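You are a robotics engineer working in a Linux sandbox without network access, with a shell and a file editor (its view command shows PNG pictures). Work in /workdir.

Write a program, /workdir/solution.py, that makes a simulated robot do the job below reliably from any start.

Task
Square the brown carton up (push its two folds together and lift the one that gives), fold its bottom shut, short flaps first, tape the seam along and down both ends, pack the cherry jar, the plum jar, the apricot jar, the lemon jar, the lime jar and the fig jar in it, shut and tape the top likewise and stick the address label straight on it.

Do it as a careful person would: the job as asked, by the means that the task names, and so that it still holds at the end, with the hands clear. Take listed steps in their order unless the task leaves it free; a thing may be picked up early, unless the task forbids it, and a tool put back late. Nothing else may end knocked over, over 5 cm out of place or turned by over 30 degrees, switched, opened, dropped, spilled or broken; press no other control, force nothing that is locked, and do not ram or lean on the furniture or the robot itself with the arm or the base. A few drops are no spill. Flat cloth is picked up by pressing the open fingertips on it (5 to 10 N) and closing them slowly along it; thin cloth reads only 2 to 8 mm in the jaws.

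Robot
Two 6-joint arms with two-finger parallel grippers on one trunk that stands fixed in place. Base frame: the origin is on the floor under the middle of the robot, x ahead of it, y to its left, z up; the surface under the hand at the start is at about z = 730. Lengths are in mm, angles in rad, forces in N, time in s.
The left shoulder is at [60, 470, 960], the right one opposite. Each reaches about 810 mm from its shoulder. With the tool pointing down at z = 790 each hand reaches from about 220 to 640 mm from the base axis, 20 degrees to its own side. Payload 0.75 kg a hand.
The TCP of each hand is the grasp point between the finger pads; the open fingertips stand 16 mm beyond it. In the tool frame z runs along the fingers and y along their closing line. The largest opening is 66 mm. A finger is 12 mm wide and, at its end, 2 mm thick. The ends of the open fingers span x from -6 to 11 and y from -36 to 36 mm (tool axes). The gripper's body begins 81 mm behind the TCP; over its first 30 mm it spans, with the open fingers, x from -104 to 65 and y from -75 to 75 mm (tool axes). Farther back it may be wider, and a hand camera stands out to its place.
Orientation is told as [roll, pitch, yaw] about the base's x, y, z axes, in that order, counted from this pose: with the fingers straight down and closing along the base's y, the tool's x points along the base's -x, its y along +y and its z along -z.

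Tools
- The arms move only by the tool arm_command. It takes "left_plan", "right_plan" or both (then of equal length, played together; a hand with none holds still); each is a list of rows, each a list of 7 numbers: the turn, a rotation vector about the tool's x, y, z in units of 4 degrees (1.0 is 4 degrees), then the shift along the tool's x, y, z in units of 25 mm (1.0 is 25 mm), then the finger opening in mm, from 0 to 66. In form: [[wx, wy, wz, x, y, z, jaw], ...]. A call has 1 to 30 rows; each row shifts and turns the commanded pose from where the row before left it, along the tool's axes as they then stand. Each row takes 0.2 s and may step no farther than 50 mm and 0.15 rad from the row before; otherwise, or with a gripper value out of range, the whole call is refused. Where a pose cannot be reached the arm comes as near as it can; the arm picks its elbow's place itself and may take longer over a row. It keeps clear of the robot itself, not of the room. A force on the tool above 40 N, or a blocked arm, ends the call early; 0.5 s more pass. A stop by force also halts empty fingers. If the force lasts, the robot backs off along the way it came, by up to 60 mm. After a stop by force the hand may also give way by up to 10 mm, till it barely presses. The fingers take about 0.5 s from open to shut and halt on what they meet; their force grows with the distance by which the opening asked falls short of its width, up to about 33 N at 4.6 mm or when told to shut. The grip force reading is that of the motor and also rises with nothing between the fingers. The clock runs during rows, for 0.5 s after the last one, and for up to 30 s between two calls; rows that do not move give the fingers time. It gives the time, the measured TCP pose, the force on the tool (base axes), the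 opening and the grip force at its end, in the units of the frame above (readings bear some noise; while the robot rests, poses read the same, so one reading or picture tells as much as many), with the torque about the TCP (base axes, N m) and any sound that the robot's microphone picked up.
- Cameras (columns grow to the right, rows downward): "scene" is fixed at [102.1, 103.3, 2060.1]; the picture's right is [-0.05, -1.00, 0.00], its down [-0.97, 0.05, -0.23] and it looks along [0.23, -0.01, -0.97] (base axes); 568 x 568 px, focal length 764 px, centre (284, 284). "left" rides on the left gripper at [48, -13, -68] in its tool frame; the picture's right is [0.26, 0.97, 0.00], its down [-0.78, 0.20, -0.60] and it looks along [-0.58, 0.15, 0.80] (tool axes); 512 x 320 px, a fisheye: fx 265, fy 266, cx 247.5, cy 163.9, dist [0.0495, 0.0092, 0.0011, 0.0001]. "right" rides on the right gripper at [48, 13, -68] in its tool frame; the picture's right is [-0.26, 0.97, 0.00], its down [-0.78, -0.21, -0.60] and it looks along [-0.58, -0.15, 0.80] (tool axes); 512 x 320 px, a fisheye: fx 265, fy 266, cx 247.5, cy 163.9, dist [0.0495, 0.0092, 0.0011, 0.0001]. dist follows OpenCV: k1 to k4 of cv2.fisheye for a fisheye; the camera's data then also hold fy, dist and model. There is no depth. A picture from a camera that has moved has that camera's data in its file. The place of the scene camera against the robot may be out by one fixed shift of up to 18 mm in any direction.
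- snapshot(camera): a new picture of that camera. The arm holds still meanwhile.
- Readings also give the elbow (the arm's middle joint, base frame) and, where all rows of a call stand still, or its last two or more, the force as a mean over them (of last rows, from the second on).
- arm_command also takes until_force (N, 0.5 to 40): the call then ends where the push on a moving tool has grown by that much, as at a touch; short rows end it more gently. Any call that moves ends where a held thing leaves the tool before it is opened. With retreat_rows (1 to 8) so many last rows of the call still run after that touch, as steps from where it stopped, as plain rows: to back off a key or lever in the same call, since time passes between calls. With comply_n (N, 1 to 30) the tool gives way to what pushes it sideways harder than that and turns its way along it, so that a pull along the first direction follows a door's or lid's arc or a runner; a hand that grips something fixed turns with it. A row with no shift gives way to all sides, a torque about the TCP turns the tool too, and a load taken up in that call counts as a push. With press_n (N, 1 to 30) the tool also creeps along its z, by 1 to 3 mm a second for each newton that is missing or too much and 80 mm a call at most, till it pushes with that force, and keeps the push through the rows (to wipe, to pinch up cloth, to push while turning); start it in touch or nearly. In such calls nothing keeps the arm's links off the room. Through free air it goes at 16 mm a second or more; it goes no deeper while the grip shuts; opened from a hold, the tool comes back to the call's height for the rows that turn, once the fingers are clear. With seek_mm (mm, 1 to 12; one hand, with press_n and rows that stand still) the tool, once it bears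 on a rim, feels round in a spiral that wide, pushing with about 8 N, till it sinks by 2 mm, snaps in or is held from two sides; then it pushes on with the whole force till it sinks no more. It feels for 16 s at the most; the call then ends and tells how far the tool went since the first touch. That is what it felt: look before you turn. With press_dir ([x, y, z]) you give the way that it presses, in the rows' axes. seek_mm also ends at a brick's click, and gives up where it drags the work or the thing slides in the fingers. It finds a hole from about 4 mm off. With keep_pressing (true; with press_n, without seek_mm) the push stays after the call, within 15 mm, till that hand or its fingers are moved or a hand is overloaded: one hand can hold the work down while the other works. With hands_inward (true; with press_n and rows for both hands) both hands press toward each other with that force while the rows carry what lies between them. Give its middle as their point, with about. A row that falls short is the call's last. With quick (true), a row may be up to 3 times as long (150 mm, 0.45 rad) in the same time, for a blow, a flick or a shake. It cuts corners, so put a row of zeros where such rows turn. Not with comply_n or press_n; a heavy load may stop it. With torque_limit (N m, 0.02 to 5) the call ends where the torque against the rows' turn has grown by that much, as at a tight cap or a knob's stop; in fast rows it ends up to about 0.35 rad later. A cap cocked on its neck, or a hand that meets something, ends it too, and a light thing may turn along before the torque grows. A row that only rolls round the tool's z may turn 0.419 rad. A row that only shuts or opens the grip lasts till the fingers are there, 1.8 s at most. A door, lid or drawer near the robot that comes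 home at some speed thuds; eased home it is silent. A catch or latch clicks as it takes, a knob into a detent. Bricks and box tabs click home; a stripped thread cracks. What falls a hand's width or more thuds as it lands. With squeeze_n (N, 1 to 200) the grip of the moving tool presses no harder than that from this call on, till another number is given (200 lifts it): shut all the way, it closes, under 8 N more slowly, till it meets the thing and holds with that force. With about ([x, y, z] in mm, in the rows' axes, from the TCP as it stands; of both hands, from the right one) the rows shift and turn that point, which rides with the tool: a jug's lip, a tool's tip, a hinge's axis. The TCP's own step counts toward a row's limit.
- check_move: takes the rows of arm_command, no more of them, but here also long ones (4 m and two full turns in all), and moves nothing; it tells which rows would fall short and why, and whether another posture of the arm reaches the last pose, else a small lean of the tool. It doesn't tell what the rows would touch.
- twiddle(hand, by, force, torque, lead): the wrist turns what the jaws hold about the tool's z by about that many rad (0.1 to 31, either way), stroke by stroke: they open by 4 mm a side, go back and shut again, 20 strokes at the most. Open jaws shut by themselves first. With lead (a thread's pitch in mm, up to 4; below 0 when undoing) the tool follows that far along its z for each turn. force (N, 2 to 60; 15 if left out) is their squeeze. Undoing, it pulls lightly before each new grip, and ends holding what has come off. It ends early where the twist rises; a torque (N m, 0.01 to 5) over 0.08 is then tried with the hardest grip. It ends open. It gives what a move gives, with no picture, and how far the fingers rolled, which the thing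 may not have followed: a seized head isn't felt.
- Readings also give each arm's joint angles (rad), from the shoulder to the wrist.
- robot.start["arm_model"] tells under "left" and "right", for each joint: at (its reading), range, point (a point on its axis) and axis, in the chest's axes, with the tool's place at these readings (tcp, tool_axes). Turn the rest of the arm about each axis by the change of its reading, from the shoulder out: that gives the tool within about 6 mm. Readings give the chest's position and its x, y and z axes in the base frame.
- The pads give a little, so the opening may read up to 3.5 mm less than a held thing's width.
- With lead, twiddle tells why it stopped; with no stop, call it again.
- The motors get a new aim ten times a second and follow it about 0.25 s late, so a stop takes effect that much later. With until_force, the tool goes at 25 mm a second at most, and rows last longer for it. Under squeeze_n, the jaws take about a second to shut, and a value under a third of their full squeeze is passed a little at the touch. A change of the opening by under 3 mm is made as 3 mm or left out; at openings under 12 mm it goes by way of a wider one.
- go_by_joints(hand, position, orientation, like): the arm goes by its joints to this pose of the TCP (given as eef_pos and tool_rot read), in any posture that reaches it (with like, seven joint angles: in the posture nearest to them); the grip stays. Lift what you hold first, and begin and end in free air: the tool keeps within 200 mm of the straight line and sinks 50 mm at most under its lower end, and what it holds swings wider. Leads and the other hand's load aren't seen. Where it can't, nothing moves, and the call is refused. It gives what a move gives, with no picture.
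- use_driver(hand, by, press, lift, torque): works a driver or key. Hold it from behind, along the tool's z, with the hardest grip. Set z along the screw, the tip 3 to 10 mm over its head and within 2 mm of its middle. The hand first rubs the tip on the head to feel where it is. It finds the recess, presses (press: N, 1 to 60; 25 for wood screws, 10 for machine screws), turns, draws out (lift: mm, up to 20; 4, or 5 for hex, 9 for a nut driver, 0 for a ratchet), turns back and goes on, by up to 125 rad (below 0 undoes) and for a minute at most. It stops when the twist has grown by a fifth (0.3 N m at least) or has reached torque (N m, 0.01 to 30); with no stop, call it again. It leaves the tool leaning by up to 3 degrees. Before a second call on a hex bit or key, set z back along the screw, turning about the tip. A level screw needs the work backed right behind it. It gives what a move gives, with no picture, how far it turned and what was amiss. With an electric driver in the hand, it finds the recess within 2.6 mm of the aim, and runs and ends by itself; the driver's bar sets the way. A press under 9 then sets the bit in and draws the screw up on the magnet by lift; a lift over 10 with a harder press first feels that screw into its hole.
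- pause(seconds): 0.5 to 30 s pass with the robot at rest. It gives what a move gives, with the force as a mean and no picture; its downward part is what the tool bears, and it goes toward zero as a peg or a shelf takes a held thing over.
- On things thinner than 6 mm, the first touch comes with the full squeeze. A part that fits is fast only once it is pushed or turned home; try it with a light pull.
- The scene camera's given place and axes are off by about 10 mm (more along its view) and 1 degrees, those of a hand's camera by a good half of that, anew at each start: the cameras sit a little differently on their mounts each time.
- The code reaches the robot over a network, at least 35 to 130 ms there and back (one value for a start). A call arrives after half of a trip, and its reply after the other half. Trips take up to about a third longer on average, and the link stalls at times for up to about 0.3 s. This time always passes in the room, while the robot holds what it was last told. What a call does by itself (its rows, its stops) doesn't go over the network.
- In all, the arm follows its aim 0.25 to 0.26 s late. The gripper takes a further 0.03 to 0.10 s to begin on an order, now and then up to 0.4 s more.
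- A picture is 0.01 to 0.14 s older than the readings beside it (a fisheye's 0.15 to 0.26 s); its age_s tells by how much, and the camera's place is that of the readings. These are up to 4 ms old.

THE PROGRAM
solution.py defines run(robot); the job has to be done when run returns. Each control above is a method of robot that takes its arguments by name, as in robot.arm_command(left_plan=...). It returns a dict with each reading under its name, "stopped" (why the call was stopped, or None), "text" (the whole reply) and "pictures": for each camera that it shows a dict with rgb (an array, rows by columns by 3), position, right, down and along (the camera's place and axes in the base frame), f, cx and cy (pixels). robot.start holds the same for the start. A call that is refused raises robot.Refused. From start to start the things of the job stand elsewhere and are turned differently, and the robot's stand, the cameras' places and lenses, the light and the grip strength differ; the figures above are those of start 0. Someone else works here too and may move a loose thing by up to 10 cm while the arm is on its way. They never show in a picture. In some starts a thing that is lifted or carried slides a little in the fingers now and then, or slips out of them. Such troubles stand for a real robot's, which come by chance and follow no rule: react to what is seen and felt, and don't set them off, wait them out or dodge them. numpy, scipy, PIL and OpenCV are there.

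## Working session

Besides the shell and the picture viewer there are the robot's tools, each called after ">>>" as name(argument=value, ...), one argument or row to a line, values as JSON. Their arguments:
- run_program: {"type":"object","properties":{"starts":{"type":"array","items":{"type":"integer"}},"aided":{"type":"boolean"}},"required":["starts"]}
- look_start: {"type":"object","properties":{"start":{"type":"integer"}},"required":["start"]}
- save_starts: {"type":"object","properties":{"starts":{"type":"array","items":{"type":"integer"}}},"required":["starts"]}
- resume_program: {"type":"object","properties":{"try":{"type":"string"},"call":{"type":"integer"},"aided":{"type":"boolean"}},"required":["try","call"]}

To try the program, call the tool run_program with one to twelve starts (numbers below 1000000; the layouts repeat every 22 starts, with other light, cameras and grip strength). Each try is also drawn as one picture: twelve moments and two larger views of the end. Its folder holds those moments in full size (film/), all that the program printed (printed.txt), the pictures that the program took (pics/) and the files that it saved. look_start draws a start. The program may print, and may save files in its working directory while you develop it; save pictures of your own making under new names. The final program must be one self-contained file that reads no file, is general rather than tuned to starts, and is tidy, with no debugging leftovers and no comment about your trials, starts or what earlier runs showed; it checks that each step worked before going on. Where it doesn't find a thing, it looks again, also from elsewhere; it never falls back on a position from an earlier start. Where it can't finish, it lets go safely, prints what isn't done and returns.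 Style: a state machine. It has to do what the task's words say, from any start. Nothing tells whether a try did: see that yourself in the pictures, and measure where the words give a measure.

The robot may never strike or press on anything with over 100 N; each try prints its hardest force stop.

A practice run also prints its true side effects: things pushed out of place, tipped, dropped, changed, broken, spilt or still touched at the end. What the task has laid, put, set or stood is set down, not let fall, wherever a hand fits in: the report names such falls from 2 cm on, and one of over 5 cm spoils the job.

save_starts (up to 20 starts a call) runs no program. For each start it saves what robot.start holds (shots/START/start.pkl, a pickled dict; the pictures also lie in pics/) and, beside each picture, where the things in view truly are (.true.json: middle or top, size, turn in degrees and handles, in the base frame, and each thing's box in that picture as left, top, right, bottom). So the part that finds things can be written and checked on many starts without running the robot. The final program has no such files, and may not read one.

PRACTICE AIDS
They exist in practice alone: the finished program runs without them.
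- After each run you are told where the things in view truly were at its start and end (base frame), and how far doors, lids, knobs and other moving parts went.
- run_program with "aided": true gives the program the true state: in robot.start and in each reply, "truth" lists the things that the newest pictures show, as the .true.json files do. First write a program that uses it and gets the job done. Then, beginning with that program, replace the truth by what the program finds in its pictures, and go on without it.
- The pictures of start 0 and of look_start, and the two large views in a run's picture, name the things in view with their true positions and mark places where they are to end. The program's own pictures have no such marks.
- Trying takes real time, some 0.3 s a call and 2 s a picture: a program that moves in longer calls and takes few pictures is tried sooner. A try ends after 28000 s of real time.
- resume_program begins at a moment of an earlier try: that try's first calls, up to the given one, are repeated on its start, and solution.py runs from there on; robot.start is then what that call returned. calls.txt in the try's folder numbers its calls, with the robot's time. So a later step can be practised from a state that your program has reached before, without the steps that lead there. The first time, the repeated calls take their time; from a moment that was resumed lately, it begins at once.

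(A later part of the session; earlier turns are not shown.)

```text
truly, at the start (base frame, mm): cherry jar middle [287.0, -93.0, 753.0], turned -127.0 degrees; brown carton inside top [240.0, 233.0, 808.0], turned -82.0 degrees; plum jar middle [339.0, -185.0, 753.0], turned -153.0 degrees; apricot jar middle [406.0, -69.0, 753.0], turned -2.0 degrees; lemon jar middle [579.0, 23.0, 753.0], turned -140.0 degrees; lime jar middle [488.0, -61.0, 753.0], turned -51.0 degrees; fig jar middle [452.0, -171.0, 753.0], turned 78.0 degrees; address label middle [634.0, -125.0, 805.0], turned -107.0 degrees; growing cup middle [385.0, -335.0, 752.0], turned -90.0 degrees; growing cup middle [295.0, -335.0, 752.0], turned -90.0 degrees; growing cup middle [475.0, -335.0, 752.0], turned -90.0 degrees; brown carton back wall middle [309.0, 91.0, 741.0], turned to 178.0 degrees (shut 90.0, open 0.0); brown carton back top flap middle [402.0, 104.0, 741.0], turned to 0.0 degrees (shut 90.0, open 0.0); brown carton right wall middle [313.0, 61.0, 734.0], turned to 2.0 degrees (shut 90.0, open 0.0); brown carton right top flap middle [402.0, 73.0, 734.0], turned to -0.0 degrees (shut 90.0, open 0.0); brown carton back bottom flap middle [216.0, 79.0, 741.0], turned to 0.0 degrees (shut 90.0, open 0.0)
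truly, at the end (base frame, mm): brown carton middle [319.0, 100.0, 787.0], turned 38.0 degrees; address label middle [388.0, 5.0, 845.0], turned -53.0 degrees; growing cup middle [295.0, -335.0, 752.0], turned -90.0 degrees; chives name plate middle [280.0, -435.0, 754.0], turned -90.0 degrees; growing cup middle [385.0, -335.0, 752.0], turned -90.0 degrees; thyme name plate middle [280.0, -510.0, 754.0], turned -90.0 degrees; brown carton front top flap middle [343.0, 70.0, 843.0], turned to 90.1 degrees (shut 90.0, open 0.0); label rack middle [280.0, -510.0, 738.0], turned -90.0 degrees; growing cup middle [475.0, -335.0, 752.0], turned -90.0 degrees; brown carton right top flap middle [421.0, 81.0, 839.0], turned to 90.0 degrees (shut 90.0, open 0.0); red tape gun middle [418.0, 500.0, 759.0], turned -4.0 degrees; basil name plate middle [280.0, -585.0, 754.0], turned -90.0 degrees; planter trough middle [396.0, -540.0, 761.0], turned -90.0 degrees; brown carton right wall middle [451.0, 105.0, 787.0], turned to 89.8 degrees (shut 90.0, open 0.0); brown carton left top flap middle [312.0, -3.0, 839.0], turned to 90.0 degrees (shut 90.0, open 0.0); brown carton back top flap middle [390.0, 9.0, 843.0], turned to 90.3 degrees (shut 90.0, open 0.0)
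truly, parts that move: brown carton back wall turns from 90 (shut) to 0 (open) degrees: 178 at the start, 45 to 178 on the way, 90.2 at the end; brown carton back top flap turns from 90 (shut) to 0 (open) degrees: 0 at the start, -86.4 to 90.3 on the way, 90.3 at the end; brown carton right wall turns from 90 (shut) to 0 (open) degrees: 2 at the start, 2 to 135 on the way, 89.8 at the end; brown carton right top flap turns from 90 (shut) to 0 (open) degrees: -0 at the start, -89.3 to 136.3 on the way, 90 at the end; brown carton back bottom flap turns from 90 (shut) to 0 (open) degrees: 0 at the start, -11 to 90.3 on the way, 90 at the end; brown carton left wall turns from 90 (shut) to 0 (open) degrees: 2 at the start, 2 to 135 on the way, 89.8 at the end; brown carton left bottom flap turns from 90 (shut) to 0 (open) degrees: 0 at the start, -0.3 to 138.2 on the way, 89.7 at the end; brown carton left top flap turns from 90 (shut) to 0 (open) degrees: 0 at the start, -89.4 to 130.6 on the way, 90 at the end
The carton is packed, taped and labelled.

start 80: the program ran to its end; ended at 1380 s after 882 calls; force stops 0; side effects: none; picture: runs/101_start80/film.png
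truly, at the start (base frame, mm): cherry jar middle [359.0, -1.0, 753.0], turned 149.0 degrees; brown carton inside top [431.0, 351.0, 808.0], turned -128.0 degrees; plum jar middle [496.0, -199.0, 753.0], turned 54.0 degrees; apricot jar middle [432.0, -75.0, 753.0], turned -180.0 degrees; lemon jar middle [354.0, -158.0, 753.0], turned -41.0 degrees; lime jar middle [453.0, 20.0, 753.0], turned -69.0 degrees; fig jar middle [531.0, -53.0, 753.0], turned -21.0 degrees; address label middle [640.0, -84.0, 805.0], turned -81.0 degrees; brown carton back wall middle [379.0, 202.0, 741.0], turned to 178.0 degrees (shut 90.0, open 0.0); brown carton right wall middle [360.0, 178.0, 734.0], turned to 2.0 degrees (shut 90.0, open 0.0); brown carton back top flap middle [453.0, 145.0, 741.0], turned to 0.0 degrees (shut 90.0, open 0.0); brown carton back bottom flap middle [304.0, 260.0, 741.0], turned to 0.0 degrees (shut 90.0, open 0.0); brown carton right top flap middle [431.0, 123.0, 734.0], turned to -0.0 degrees (shut 90.0, open 0.0); brown carton right bottom flap middle [289.0, 234.0, 734.0], turned to -0.0 degrees (shut 90.0, open 0.0); brown carton left wall middle [489.0, 344.0, 738.0], turned to 2.0 degrees (shut 90.0, open 0.0); brown carton front top flap middle [545.0, 263.0, 732.0], turned to 0.0 degrees (shut 90.0, open 0.0)
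truly, at the end (base frame, mm): brown carton middle [310.0, 86.0, 787.0], turned 37.0 degrees; address label middle [378.0, -7.0, 845.0], turned -55.0 degrees; chives name plate middle [280.0, -385.0, 754.0], turned -90.0 degrees; growing cup middle [293.0, -289.0, 752.0], turned -90.0 degrees; thyme name plate middle [280.0, -460.0, 754.0], turned -90.0 degrees; growing cup middle [385.0, -285.0, 752.0], turned -90.0 degrees; label rack middle [280.0, -460.0, 738.0], turned -90.0 degrees; brown carton front top flap middle [333.0, 55.0, 843.0], turned to 90.1 degrees (shut 90.0, open 0.0); basil name plate middle [280.0, -535.0, 754.0], turned -90.0 degrees; growing cup middle [474.0, -285.0, 752.0], turned -91.0 degrees; planter trough middle [396.0, -490.0, 761.0], turned -90.0 degrees; brown carton right top flap middle [411.0, 66.0, 839.0], turned to 90.0 degrees (shut 90.0, open 0.0); brown carton left top flap middle [301.0, -17.0, 839.0], turned to 90.0 degrees (shut 90.0, open 0.0); dipstick middle [280.0, -625.0, 770.0], turned -90.0 degrees; brown carton left wall middle [271.0, -40.0, 787.0], turned to 89.8 degrees (shut 90.0, open 0.0); brown carton right wall middle [442.0, 89.0, 787.0], turned to 89.8 degrees (shut 90.0, open 0.0)
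truly, parts that move: brown carton back wall turns from 90 (shut) to 0 (open) degrees: 178 at the start, 45 to 178 on the way, 90.2 at the end; brown carton right wall turns from 90 (shut) to 0 (open) degrees: 2 at the start, 2 to 135 on the way, 89.8 at the end; brown carton back top flap turns from 90 (shut) to 0 (open) degrees: 0 at the start, -84.6 to 90.3 on the way, 90.3 at the end; brown carton back bottom flap turns from 90 (shut) to 0 (open) degrees: 0 at the start, -9.9 to 90.4 on the way, 90 at the end; brown carton right top flap turns from 90 (shut) to 0 (open) degrees: -0 at the start, -88 to 136.3 on the way, 90 at the end; brown carton right bottom flap turns from 90 (shut) to 0 (open) degrees: -0 at the start, -0 to 136.7 on the way, 89.7 at the end; brown carton left wall turns from 90 (shut) to 0 (open) degrees: 2 at the start, 2 to 135 on the way, 89.8 at the end; brown carton front top flap turns from 90 (shut) to 0 (open) degrees: 0 at the start, -82.3 to 90.3 on the way, 90.1 at the end
The carton is packed, taped and labelled.

start 82: the program ran to its end; ended at 1494 s after 976 calls; force stops 0; side effects: none; picture: runs/101_start82/film.png
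truly, at the start (base frame, mm): cherry jar middle [262.0, -59.0, 753.0], turned 132.0 degrees; brown carton inside top [384.0, 273.0, 808.0], turned -112.0 degrees; plum jar middle [493.0, -30.0, 753.0], turned 107.0 degrees; apricot jar middle [461.0, -181.0, 753.0], turned -51.0 degrees; lemon jar middle [383.0, -252.0, 753.0], turned 102.0 degrees; lime jar middle [597.0, 31.0, 753.0], turned -106.0 degrees; fig jar middle [366.0, -122.0, 753.0], turned -144.0 degrees; address label middle [580.0, -158.0, 805.0], turned -87.0 degrees; brown carton back bottom flap middle [288.0, 150.0, 741.0], turned to 0.0 degrees (shut 90.0, open 0.0); brown carton back wall middle [375.0, 115.0, 741.0], turned to 178.0 degrees (shut 90.0, open 0.0); brown carton right bottom flap middle [280.0, 120.0, 734.0], turned to -0.0 degrees (shut 90.0, open 0.0); brown carton right wall middle [364.0, 87.0, 734.0], turned to 2.0 degrees (shut 90.0, open 0.0); brown carton back top flap middle [462.0, 80.0, 741.0], turned to 0.0 degrees (shut 90.0, open 0.0); brown carton front bottom flap middle [343.0, 289.0, 732.0], turned to 0.0 degrees (shut 90.0, open 0.0); brown carton left bottom flap middle [358.0, 316.0, 738.0], turned to 0.0 degrees (shut 90.0, open 0.0); brown carton left wall middle [441.0, 282.0, 738.0], turned to 2.0 degrees (shut 90.0, open 0.0)
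truly, at the end (base frame, mm): brown carton middle [308.0, 94.0, 787.0], turned 36.0 degrees; address label middle [376.0, 0.0, 845.0], turned -54.0 degrees; growing cup middle [295.0, -335.0, 752.0], turned -90.0 degrees; chives name plate middle [280.0, -435.0, 754.0], turned -90.0 degrees; growing cup middle [385.0, -335.0, 752.0], turned -90.0 degrees; thyme name plate middle [280.0, -510.0, 754.0], turned -90.0 degrees; brown carton front top flap middle [330.0, 63.0, 843.0], turned to 90.1 degrees (shut 90.0, open 0.0); growing cup middle [475.0, -335.0, 752.0], turned -90.0 degrees; label rack middle [280.0, -510.0, 738.0], turned -90.0 degrees; brown carton right top flap middle [409.0, 72.0, 839.0], turned to 90.0 degrees (shut 90.0, open 0.0); basil name plate middle [280.0, -585.0, 754.0], turned -90.0 degrees; planter trough middle [396.0, -540.0, 761.0], turned -90.0 degrees; brown carton left top flap middle [298.0, -9.0, 839.0], turned to 90.0 degrees (shut 90.0, open 0.0); red tape gun middle [466.0, 481.0, 759.0], turned 5.0 degrees; brown carton right wall middle [439.0, 95.0, 787.0], turned to 89.7 degrees (shut 90.0, open 0.0); brown carton left wall middle [267.0, -31.0, 787.0], turned to 89.7 degrees (shut 90.0, open 0.0)
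truly, parts that move: brown carton back bottom flap turns from 90 (shut) to 0 (open) degrees: 0 at the start, -11.3 to 90.4 on the way, 90 at the end; brown carton back wall turns from 90 (shut) to 0 (open) degrees: 178 at the start, 45 to 178 on the way, 90.3 at the end; brown carton right bottom flap turns from 90 (shut) to 0 (open) degrees: -0 at the start, -0 to 136.6 on the way, 89.7 at the end; brown carton right wall turns from 90 (shut) to 0 (open) degrees: 2 at the start, 2 to 135 on the way, 89.7 at the end; brown carton back top flap turns from 90 (shut) to 0 (open) degrees: 0 at the start, -82.4 to 90.3 on the way, 90.3 at the end; brown carton front bottom flap turns from 90 (shut) to 0 (open) degrees: 0 at the start, -2.7 to 90.5 on the way, 90 at the end; brown carton left bottom flap turns from 90 (shut) to 0 (open) degrees: 0 at the start, 0 to 137 on the way, 89.7 at the end; brown carton left wall turns from 90 (shut) to 0 (open) degrees: 2 at the start, 2 to 135 on the way, 89.7 at the end
pack: a move was cut short: stopped in row 6 (right hand): the held thing left the tool; the commanded pose is now the measured one
pack: a move was cut short: stopped in row 6 (right hand): the held thing left the tool; the commanded pose is now the measured one
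tape: the roller has come off the end wall
The tape has not taken all along the seam.
The carton is packed, taped and labelled.

start 84: the program ran to its end; ended at 1240 s after 869 calls; force stops 0; side effects: pc fig was dropped, not set down; fig jar was let fall 9 cm into its place; picture: runs/101_start84/film.png
truly, at the start (base frame, mm): cherry jar middle [584.0, -3.0, 753.0], turned -49.0 degrees; brown carton inside top [330.0, 270.0, 808.0], turned -90.0 degrees; plum jar middle [468.0, -208.0, 753.0], turned 152.0 degrees; apricot jar middle [565.0, 170.0, 753.0], turned 78.0 degrees; lemon jar middle [396.0, -168.0, 753.0], turned 94.0 degrees; lime jar middle [400.0, -88.0, 753.0], turned 53.0 degrees; fig jar middle [252.0, -159.0, 753.0], turned 94.0 degrees; address label middle [610.0, -110.0, 805.0], turned -90.0 degrees; brown carton back wall middle [380.0, 120.0, 741.0], turned to 178.0 degrees (shut 90.0, open 0.0); brown carton left wall middle [380.0, 300.0, 738.0], turned to 2.0 degrees (shut 90.0, open 0.0); brown carton back bottom flap middle [286.0, 120.0, 741.0], turned to 0.0 degrees (shut 90.0, open 0.0); brown carton left bottom flap middle [290.0, 300.0, 738.0], turned to 0.0 degrees (shut 90.0, open 0.0); brown carton front bottom flap middle [286.0, 270.0, 732.0], turned to 0.0 degrees (shut 90.0, open 0.0); brown carton right wall middle [380.0, 90.0, 734.0], turned to 2.0 degrees (shut 90.0, open 0.0); brown carton back top flap middle [474.0, 120.0, 741.0], turned to 0.0 degrees (shut 90.0, open 0.0); brown carton left top flap middle [470.0, 300.0, 738.0], turned to 0.0 degrees (shut 90.0, open 0.0)
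truly, at the end (base frame, mm): brown carton middle [289.0, 61.0, 787.0], turned 44.0 degrees; cherry jar middle [364.0, 67.0, 760.0], turned 53.0 degrees; brown carton inside top [342.0, 5.0, 738.0], turned 44.0 degrees; plum jar middle [324.0, 23.0, 757.0], turned 37.0 degrees; apricot jar middle [362.0, -17.0, 756.0], turned 16.0 degrees; lemon jar middle [412.0, 26.0, 760.0], turned -57.0 degrees; lime jar middle [277.0, -16.0, 760.0], turned 113.0 degrees; fig jar middle [255.0, -183.0, 754.0], turned 162.0 degrees; address label middle [610.0, -110.0, 805.0], turned -90.0 degrees; growing cup middle [295.0, -335.0, 752.0], turned -90.0 degrees; brown carton left top flap middle [249.0, -83.0, 871.0], turned to -34.4 degrees (shut 90.0, open 0.0); chives name plate middle [280.0, -435.0, 754.0], turned -90.0 degrees; brown carton front top flap middle [272.0, 79.0, 872.0], turned to -40.5 degrees (shut 90.0, open 0.0); growing cup middle [385.0, -335.0, 752.0], turned -90.0 degrees; brown carton right top flap middle [437.0, 97.0, 868.0], turned to -41.3 degrees (shut 90.0, open 0.0); thyme name plate middle [280.0, -510.0, 754.0], turned -90.0 degrees
truly, parts that move: brown carton back wall turns from 90 (shut) to 0 (open) degrees: 178 at the start, 45 to 178 on the way, 90.2 at the end; brown carton left wall turns from 90 (shut) to 0 (open) degrees: 2 at the start, 2 to 135 on the way, 89.8 at the end; brown carton back bottom flap turns from 90 (shut) to 0 (open) degrees: 0 at the start, -10.9 to 90.3 on the way, 90 at the end; brown carton left bottom flap turns from 90 (shut) to 0 (open) degrees: 0 at the start, -0.4 to 138.1 on the way, 89.7 at the end; brown carton front bottom flap turns from 90 (shut) to 0 (open) degrees: 0 at the start, -3.5 to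 90.4 on the way, 90 at the end; brown carton right wall turns from 90 (shut) to 0 (open) degrees: 2 at the start, 2 to 135 on the way, 89.8 at the end; brown carton back top flap turns from 90 (shut) to 0 (open) degrees: 0 at the start, -83.3 to 1.1 on the way, -41.4 at the end; brown carton left top flap turns from 90 (shut) to 0 (open) degrees: 0 at the start, -89 to 0 on the way, -34.4 at the end
pack: a move was cut short: stopped in row 1 (right hand): the held thing left the tool; the commanded pose is now the measured one
pack: a move was cut short: out of reach
pack: the fig jar is not to be seen
pack: the fig jar is not to be seen
pack: the fig jar is not to be seen
pack: the fig jar is not to be seen
pack: the fig jar is not to be seen
stopped pack

start 86: the program ran to its end; ended at 1314 s after 840 calls; force stops 0; side effects: none; picture: runs/101_start86/film.png
truly, at the start (base frame, mm): cherry jar middle [564.0, 21.0, 753.0], turned 46.0 degrees; brown carton inside top [330.0, 270.0, 808.0], turned -90.0 degrees; plum jar middle [357.0, -172.0, 753.0], turned 70.0 degrees; apricot jar middle [513.0, -232.0, 753.0], turned 7.0 degrees; lemon jar middle [426.0, -59.0, 753.0], turned -49.0 degrees; lime jar middle [589.0, 105.0, 753.0], turned -149.0 degrees; fig jar middle [326.0, -69.0, 753.0], turned 108.0 degrees; address label middle [610.0, -110.0, 805.0], turned -90.0 degrees; brown carton left wall middle [380.0, 300.0, 738.0], turned to 2.0 degrees (shut 90.0, open 0.0); brown carton left top flap middle [470.0, 300.0, 738.0], turned to 0.0 degrees (shut 90.0, open 0.0); brown carton front top flap middle [474.0, 270.0, 732.0], turned to 0.0 degrees (shut 90.0, open 0.0); growing cup middle [385.0, -335.0, 752.0],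 turned -90.0 degrees; brown carton back wall middle [380.0, 120.0, 741.0], turned to 178.0 degrees (shut 90.0, open 0.0); brown carton left bottom flap middle [290.0, 300.0, 738.0], turned to 0.0 degrees (shut 90.0, open 0.0); brown carton back top flap middle [474.0, 120.0, 741.0], turned to 0.0 degrees (shut 90.0, open 0.0); brown carton front bottom flap middle [286.0, 270.0, 732.0], turned to 0.0 degrees (shut 90.0, open 0.0)
truly, at the end (base frame, mm): brown carton middle [315.0, 92.0, 787.0], turned 37.0 degrees; address label middle [386.0, 1.0, 845.0], turned -55.0 degrees; growing cup middle [295.0, -335.0, 752.0], turned -90.0 degrees; chives name plate middle [280.0, -435.0, 754.0], turned -90.0 degrees; growing cup middle [385.0, -335.0, 752.0], turned -90.0 degrees; thyme name plate middle [280.0, -510.0, 754.0], turned -90.0 degrees; brown carton front top flap middle [338.0, 61.0, 843.0], turned to 90.1 degrees (shut 90.0, open 0.0); label rack middle [280.0, -510.0, 738.0], turned -90.0 degrees; growing cup middle [475.0, -335.0, 752.0], turned -90.0 degrees; brown carton right top flap middle [416.0, 71.0, 839.0], turned to 90.0 degrees (shut 90.0, open 0.0); red tape gun middle [424.0, 491.0, 759.0], turned 8.0 degrees; basil name plate middle [280.0, -585.0, 754.0], turned -90.0 degrees; planter trough middle [396.0, -540.0, 761.0], turned -90.0 degrees; brown carton right wall middle [447.0, 94.0, 787.0], turned to 89.7 degrees (shut 90.0, open 0.0); brown carton left top flap middle [306.0, -11.0, 839.0], turned to 90.0 degrees (shut 90.0, open 0.0); brown carton back top flap middle [384.0, -1.0, 843.0], turned to 90.3 degrees (shut 90.0, open 0.0)
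truly, parts that move: brown carton left wall turns from 90 (shut) to 0 (open) degrees: 2 at the start, 2 to 135 on the way, 89.7 at the end; brown carton left top flap turns from 90 (shut) to 0 (open) degrees: 0 at the start, -89.9 to 132.4 on the way, 90 at the end; brown carton front top flap turns from 90 (shut) to 0 (open) degrees: 0 at the start, -84.9 to 90.4 on the way, 90.1 at the end; brown carton back wall turns from 90 (shut) to 0 (open) degrees: 178 at the start, 45 to 178 on the way, 90.3 at the end; brown carton left bottom flap turns from 90 (shut) to 0 (open) degrees: 0 at the start, 0 to 138 on the way, 89.7 at the end; brown carton back top flap turns from 90 (shut) to 0 (open) degrees: 0 at the start, -84.3 to 90.3 on the way, 90.3 at the end; brown carton front bottom flap turns from 90 (shut) to 0 (open) degrees: 0 at the start, -1.5 to 90.3 on the way, 90 at the end; brown carton right wall turns from 90 (shut) to 0 (open) degrees: 2 at the start, 2 to 135 on the way, 89.7 at the end
The carton is packed, taped and labelled.

start 87: the program ran to its end; ended at 848 s after 509 calls; force stops 0; side effects: none; picture: runs/101_start87/film.png
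truly, at the start (base frame, mm): cherry jar middle [667.0, 264.0, 753.0], turned 72.0 degrees; brown carton inside top [401.0, 392.0, 808.0], turned -74.0 degrees; plum jar middle [319.0, -48.0, 753.0], turned -109.0 degrees; apricot jar middle [450.0, 70.0, 753.0], turned -41.0 degrees; lemon jar middle [429.0, -90.0, 753.0], turned -21.0 degrees; lime jar middle [531.0, 67.0, 753.0], turned -178.0 degrees; fig jar middle [526.0, -95.0, 753.0], turned 76.0 degrees; address label middle [639.0, 68.0, 805.0], turned -109.0 degrees; brown carton back bottom flap middle [399.0, 236.0, 741.0], turned to 0.0 degrees (shut 90.0, open 0.0); brown carton front bottom flap middle [359.0, 380.0, 732.0], turned to 0.0 degrees (shut 90.0, open 0.0); brown carton left bottom flap middle [354.0, 410.0, 738.0], turned to 0.0 degrees (shut 90.0, open 0.0); brown carton back wall middle [489.0, 261.0, 741.0], turned to 178.0 degrees (shut 90.0, open 0.0); brown carton left wall middle [441.0, 435.0, 738.0], turned to 2.0 degrees (shut 90.0, open 0.0); brown carton right bottom flap middle [411.0, 208.0, 734.0], turned to -0.0 degrees (shut 90.0, open 0.0); growing cup middle [345.0, -185.0, 752.0], turned -90.0 degrees; growing cup middle [435.0, -185.0, 752.0], turned -90.0 degrees
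truly, at the end (base frame, mm): brown carton middle [263.0, 74.0, 861.0], turned -137.0 degrees; cherry jar middle [667.0, 264.0, 753.0], turned 72.0 degrees; brown carton inside top [315.0, 18.0, 911.0], turned -137.0 degrees; plum jar middle [655.0, -280.0, 753.0], turned -139.0 degrees; apricot jar middle [450.0, -103.0, 753.0], turned 3.0 degrees; lemon jar middle [600.0, -162.0, 753.0], turned -36.0 degrees; lime jar middle [649.0, 380.0, 753.0], turned -148.0 degrees; fig jar middle [526.0, -95.0, 753.0], turned 76.0 degrees; address label middle [639.0, 68.0, 805.0], turned -109.0 degrees; thyme name plate middle [330.0, -360.0, 754.0], turned -90.0 degrees; chives name plate middle [330.0, -285.0, 754.0], turned -90.0 degrees; brown carton left bottom flap middle [365.0, 65.0, 913.0], turned to 90.0 degrees (shut 90.0, open 0.0); basil name plate middle [330.0, -435.0, 754.0], turned -90.0 degrees; brown carton front bottom flap middle [289.0, 46.0, 917.0], turned to 90.2 degrees (shut 90.0, open 0.0); label rack middle [330.0, -360.0, 738.0], turned -90.0 degrees; brown carton left wall middle [393.0, 91.0, 861.0], turned to 89.9 degrees (shut 90.0, open 0.0)
truly, parts that move: brown carton back bottom flap turns from 90 (shut) to 0 (open) degrees: 0 at the start, -9.9 to 90.3 on the way, 90.3 at the end; brown carton front bottom flap turns from 90 (shut) to 0 (open) degrees: 0 at the start, -1.5 to 90.3 on the way, 90.2 at the end; brown carton left bottom flap turns from 90 (shut) to 0 (open) degrees: 0 at the start, 0 to 138.7 on the way, 90 at the end; brown carton back wall turns from 90 (shut) to 0 (open) degrees: 178 at the start, 45 to 178 on the way, 90.1 at the end; brown carton left wall turns from 90 (shut) to 0 (open) degrees: 2 at the start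, 2 to 135 on the way, 89.9 at the end; brown carton right bottom flap turns from 90 (shut) to 0 (open) degrees: -0 at the start, -0 to 130.8 on the way, 90 at the end; brown carton back top flap turns from 90 (shut) to 0 (open) degrees: 0 at the start, 0 to 0.1 on the way, 0.1 at the end; brown carton front top flap turns from 90 (shut) to 0 (open) degrees: 0 at the start, 0 to 0.4 on the way, 0.4 at the end
flip: a move was cut short: out of reach
flip: a move was cut short: out of reach
flip: a move was cut short: out of reach
flip: a move was cut short: out of reach
Stopped at 'flip'. Not done: pack the cherry jar, pack the plum jar, pack the apricot jar, pack the lemon jar, pack the lime jar, pack the fig jar, tape the top, stick the label on
```

```bash
cd /workdir; cat dev/lg.sh; echo; grep -v '^     #' runs/101_start73/log.txt | cut -c1-220 | sed -n '/^crease/,$p' | head -70
```

```text
# lg.sh run start from-pattern nlines  (no per-call lines unless 5th arg)
f=$(ls -d /workdir/runs/$1*_start$2)/log.txt
if [ -n "$5" ]; then grep -A $4 -m1 -- "$3" $f; else grep -v '^     #' $f | grep -A $4 -m1 -- "$3"; fi | cut -c1-${W:-200}

crease @117
  [179] pinched 2.6 L e[2,-1,2] 1d F[2,-2,9] g3 S[352,113,47,-9,0,0,0,0] t[0.01,0.0,916.93]
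  [192] look 126-132 [0.77,0.78,0.8] S[354,108,51,-6,19,-4,-2,66] err[2.0,1.7,-0.3,0.4,0.0,-2.2,-2.5,66.0]
crease @132
  [203] pinched 2.6 L e[1,1,0] 0d F[4,-6,0] g3 S[352,108,52,-7,19,-2,-2,0] t[-0.01,0.0,917.18]
  [217] look 141-147 [0.87] S[346,120,52,-7,18,-3,17,64] err[1.9,1.6,-0.2,-0.7,-0.5,-1.6,-1.1,65.0]
fold_short @147
  [226] pair L e[-2,0,2] 1d F[2,-1,2] g0 R e[0,0,-1] 0d F[0,1,2] g0 S[344,118,52,-7,18,-2,18,-2] t[0.0,0.0,916.98]
  [234] pair L e[-6,-13,12] 1d F[0,-10,5] g0 R e[13,6,18] 3d F[7,9,10] g0 S[346,118,51,-4,138,-2,136,-2] t[0.0,0.0,916.97]
  [237] pair L e[1,-1,1] 0d F[-1,0,-3] g0 R e[1,0,-1] 0d F[2,6,-2] g0 S[346,119,50,-3,80,-2,80,-2] t[0.0,0.0,916.98]
  [238] pair L e[0,0,-1] 0d F[-1,0,-3] g0 R e[-1,1,-2] 0d F[1,-1,-3] g0 S[346,119,50,-3,80,-2,80,-2] t[0.0,0.0,916.98]
  [245] look 156-162 [0.87] S[348,121,50,-3,77,-3,76,64] err[2.5,1.4,-0.6,-0.1,-2.9,-1.0,-3.6,65.0]
fold_last @162
  [258] pinched 2.6 R e[4,2,-3] 0d F[0,-5,2] g3 S[347,117,50,-3,80,-1,80,-1] t[-0.01,0.0,917.17]
  [276] look 173-182 [0.91] S[366,119,63,1,77,4,76,64] err[6.9,-0.6,-2.8,2.3,-4.8,-3.2,-3.5,64.8]
fold_last @182
  [287] pinched 2.6 R e[2,1,2] 1d F[-2,-4,0] g3 S[363,114,65,-2,81,5,80,-1] t[-0.01,0.0,916.96]
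  [306] look 193-202 [0.91] S[398,118,65,11,77,-4,76,64] err[25.6,-5.2,-13.2,12.2,-5.6,-13.2,-3.6,64.8]
fold_last @202
  [318] pinched 2.6 R e[3,0,1] 0d F[-3,-4,1] g3 S[401,94,65,-2,82,4,80,-1] t[-0.01,0.14,927.19]
  [338] look 214-223 [0.91] S[429,102,65,11,78,-10,78,25] err[25.6,-6.6,-14.3,12.3,-5.2,-18.4,0.0,26.0]
fold_last @223
  [350] pinched 2.6 R e[3,2,-1] 0d F[-1,-4,0] g3 S[430,82,65,-3,80,-3,80,-1] t[-0.0,0.1,925.2]
  [371] look 235-244 [0.92] S[465,87,68,9,78,-13,78,20] err[23.6,-5.8,-12.0,10.9,-4.2,-19.6,0.0,20.8]
fold_long @244
TROUBLE fold_long the right hand has no way to work at [460. -52. 994.] [1878, 902, 840]
  [371] at S[441,93,80,-2,82,6,78,-1] t[0.0,0.0,916.83]
recover @245
  [380] look 248-254 [0.91] S[465,88,68,9,78,-13,78,19] err[24.1,-5.6,-11.8,10.9,-4.2,-19.6,0.0,0.0]
fold_long @254
TROUBLE fold_long the right hand has no way to work at [461. -52. 994.] [1878, 902, 840]
  [380] at S[441,93,80,-2,82,6,78,19] t[0.01,0.0,916.73]
recover @255
  [390] look 258-264 [0.92] S[467,88,77,1,78,-14,78,16] err[26.1,-5.6,-2.8,2.9,-4.2,-20.3,0.0,0.0]
fold_long @264
  [401] pinched 2.6 R e[0,1,0] 1d F[-4,-3,2] g3 S[460,88,79,0,80,6,80,12] t[-0.0,0.01,918.02]
  [407] held L e[6,3,11] 2d F[0,10,21] g0 R e[0,1,0] 1d F[-3,-3,1] g3 S[461,88,78,0,99,8,80,13] t[0.0,0.01,917.88]
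  [410] 55 L e[3,-2,11] 2d F[-3,6,20] g0 R e[8,-7,10] 4d F[4,0,10] g7 S[462,82,75,3,98,0,82,37] t[0.0,0.0,916.96]
TROUBLE fold_long the right hand cannot reach [446.  -9. 953.] [1890, 391]
  [417] at R e[2,-2,0] 1d F[-1,1,0] g3 S[464,84,76,2,88,4,85,48] t[-0.01,0.0,917.13]
recover @278
  [433] look 282-288 [0.89] S[451,65,66,2,85,2,82,32] err[3.0,-0.1,-1.1,0.7,-1.2,-2.4,0.0,0.0]
```

```bash
cd /workdir; grep -v '^     #' runs/101_start66/log.txt | cut -c1-220 | tail -50
```

```text
  [1080] pair L e[4,2,-2] 1d F[-1,0,-3] g0 R e[-4,5,10] 2d F[1,0,-2] g0 S[345,8,45,0,79,-42,71,-43] t[-0.0,0.0,843.11]
  [1086] look 688-694 [0.95] S[344,8,46,0,78,-41,70,-43] err[-0.1,0.4,0.4,-0.3,0.0,0.9,-0.5,0.2]
raise_long @694
  [1095] pinched 2.4 L e[1,-1,0] 0d F[-4,5,1] g2 S[345,9,45,0,79,-40,71,-43] t[-0.0,-0.0,843.31]
  [1110] look 701-707 [0.94] S[359,40,36,0,78,-10,70,-43] err[-0.8,0.4,0.5,-0.8,-1.0,-1.0,0.0,0.2]
fold_over @707
  [1124] caged R e[4,1,2] 0d F[-1,-3,2] g10 S[359,38,35,0,79,-9,86,-43] t[0.0,0.01,843.27]
  [1133] held L e[2,1,11] 1d F[2,1,6] g0 R e[4,2,1] 0d F[-1,-2,3] g10 S[360,39,35,0,103,-9,87,-43] t[-0.0,-0.0,843.22]
  [1138] 48 L e[0,0,9] 1d F[1,0,5] g0 R e[3,2,5] 1d F[-6,-2,12] g10 S[360,39,35,0,107,37,88,-43] t[-0.0,0.0,843.21]
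  [1146] taken L e[-2,2,-1] 0d F[-5,9,4] g0 R e[3,2,5] 2d F[-5,-1,10] g10 S[359,40,35,0,85,37,88,-43] t[0.0,-0.0,843.36]
  [1147] loose L e[0,1,-1] 0d F[-4,7,3] g0 R e[4,1,5] 1d F[-1,-3,-4] g18 S[360,38,35,0,85,37,88,-43] t[0.0,-0.0,843.21]
  [1149] out L e[-3,-3,-1] 1d F[-6,4,2] g0 R e[5,2,5] 1d F[2,4,-3] g18 S[358,20,39,0,83,25,84,-43] t[-0.0,-0.0,843.21]
  [1153] down L e[-1,0,-1] 0d F[1,0,3] g0 R e[3,1,6] 1d F[1,5,-3] g18 S[372,-8,25,0,79,5,71,-43] t[-0.0,0.01,843.42]
  [1166] look 730-739 [0.93] S[372,-6,26,0,87,7,70,-45] err[0.0,1.8,0.6,-0.3,0.0,1.5,-0.5,-2.4]
raise_long @739
  [1175] pinched 2.4 L e[-1,-1,1] 0d F[2,-4,0] g2 S[372,-8,25,0,79,4,71,-43] t[0.0,-0.0,843.22]
  [1190] look 748-754 [0.94] S[363,41,37,-1,87,-2,70,-45] err[-1.5,1.5,1.1,-1.3,7.9,0.4,0.0,-2.4]
fold_over @754
  [1205] caged R e[1,1,1] 0d F[-1,-2,2] g9 S[364,39,36,0,79,-2,88,-45] t[0.0,0.01,843.23]
  [1213] held L e[2,3,10] 1d F[3,0,7] g0 R e[1,1,-1] 0d F[0,-2,3] g9 S[364,39,36,0,107,-2,89,-45] t[-0.0,0.0,843.21]
  [1217] 48 L e[1,2,9] 1d F[2,0,5] g0 R e[1,0,4] 1d F[-2,2,9] g9 S[364,39,36,0,108,37,88,-45] t[-0.0,0.0,843.21]
  [1227] taken L e[3,0,2] 0d F[-6,6,1] g0 R e[1,-1,4] 1d F[-2,0,10] g9 S[364,39,36,0,85,37,88,-43] t[0.0,-0.0,843.22]
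  [1228] loose L e[3,-1,2] 0d F[-5,7,1] g0 R e[2,0,3] 0d F[0,-1,-4] g18 S[364,38,36,0,85,36,88,-43] t[0.0,-0.0,843.21]
  [1231] out L e[3,-3,3] 0d F[-3,3,2] g0 R e[2,-3,-5] 1d F[3,4,-5] g17 S[336,-18,41,0,79,13,79,-45] t[-0.0,0.01,843.43]
  [1235] down L e[4,0,3] 0d F[-1,1,3] g0 R e[2,-3,-4] 1d F[2,4,-6] g18 S[336,-35,31,0,79,12,78,-43] t[-0.0,-0.0,843.25]
  [1248] look 779-788 [0.95] S[335,-33,32,-2,78,6,87,-45] err[0.3,2.0,0.4,-2.1,0.0,0.8,16.3,-2.5]
raise_long @788
  [1258] pinched 2.4 L e[-1,-1,0] 1d F[0,1,2] g2 S[335,-34,31,0,79,4,71,-43] t[-0.0,-0.0,843.29]
  [1274] look 798-804 [0.94] S[358,40,37,-1,78,-2,87,-45] err[-1.9,2.0,1.1,-1.5,-1.4,0.7,0.0,-2.5]
fold_over @804
  [1288] caged R e[0,-1,1] 1d F[0,-2,2] g10 S[360,37,36,0,79,-3,87,-45] t[0.0,0.01,843.33]
  [1297] held L e[-3,-6,3] 1d F[0,-1,5] g0 R e[0,-1,0] 0d F[-1,-1,2] g10 S[360,38,36,0,114,-3,88,-45] t[-0.0,0.01,843.22]
  [1301] 48 L e[-4,-6,1] 1d F[-1,0,3] g0 R e[-3,-1,4] 0d F[-2,1,7] g10 S[359,46,41,0,113,35,88,-43] t[-0.0,0.0,843.11]
  [1310] taken L e[-4,0,-1] 0d F[-5,8,3] g0 R e[-2,-1,4] 0d F[-1,0,6] g9 S[360,46,41,0,86,41,88,-43] t[0.0,-0.0,843.21]
  [1311] loose L e[-3,0,-1] 0d F[-4,7,2] g0 R e[-2,0,2] 0d F[0,-1,-4] g18 S[360,46,41,0,86,42,90,-43] t[0.0,-0.0,843.21]
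  [1314] out L e[-5,-4,1] 0d F[-4,4,2] g0 R e[-2,-4,-5] 1d F[4,5,-7] g17 S[330,-14,41,0,79,14,80,-45] t[0.0,-0.02,845.44]
  [1318] down L e[-4,-2,0] 0d F[-1,0,5] g0 R e[-3,-4,-3] 1d F[3,5,-6] g17 S[331,-33,31,0,79,13,79,-43] t[0.0,0.0,843.25]
  [1331] look 827-836 [0.95] S[330,-32,31,-1,87,7,87,-43] err[-0.3,0.7,-0.2,-0.8,0.0,1.1,16.3,-0.6]
raise_long @836
  [1341] pinched 2.4 L e[3,0,2] 1d F[-2,2,3] g2 S[331,-32,31,0,79,7,71,-43] t[-0.0,-0.0,843.19]
  [1358] look 846-852 [0.94] S[357,36,35,0,87,-2,87,-43] err[-1.1,1.2,0.3,-0.6,8.0,1.4,0.0,-0.6]
fold_over @852
  [1372] caged R e[3,-2,-1] 0d F[-1,-1,3] g10 S[358,34,35,0,79,-2,90,-43] t[0.0,0.0,843.19]
  [1381] held L e[-3,1,6] 1d F[0,-2,5] g0 R e[3,-2,-2] 0d F[-1,-2,3] g10 S[358,35,35,0,111,-2,91,-43] t[-0.0,-0.0,843.2]
  [1385] 48 L e[-4,0,5] 1d F[-1,-1,5] g0 R e[2,0,4] 1d F[-3,0,14] g10 S[358,34,35,0,113,37,91,-43] t[-0.0,-0.0,843.19]
  [1395] taken L e[1,-2,2] 1d F[-6,9,2] g0 R e[2,0,5] 1d F[-4,-1,15] g10 S[358,34,35,0,85,38,91,-43] t[-0.0,-0.0,843.71]
  [1396] loose L e[3,-2,2] 0d F[-5,6,1] g0 R e[4,1,2] 1d F[0,-1,-3] g18 S[359,34,35,0,85,38,89,-43] t[0.0,0.0,843.18]
  [1398] out L e[2,-4,3] 0d F[-2,5,2] g0 R e[3,-2,-3] 1d F[4,5,-6] g18 S[333,-21,39,0,79,12,78,-43] t[-0.0,0.0,843.33]
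  [1402] down L e[2,-2,0] 0d F[1,1,5] g0 R e[4,-2,0] 1d F[3,4,0] g19 S[332,-37,30,0,79,9,75,-43] t[0.0,0.0,843.3]
  [1415] look 877-886 [0.96] S[329,-36,30,-2,87,7,87,-45] err[0.0,3.8,0.5,-2.1,0.0,0.0,16.5,-2.5]
```

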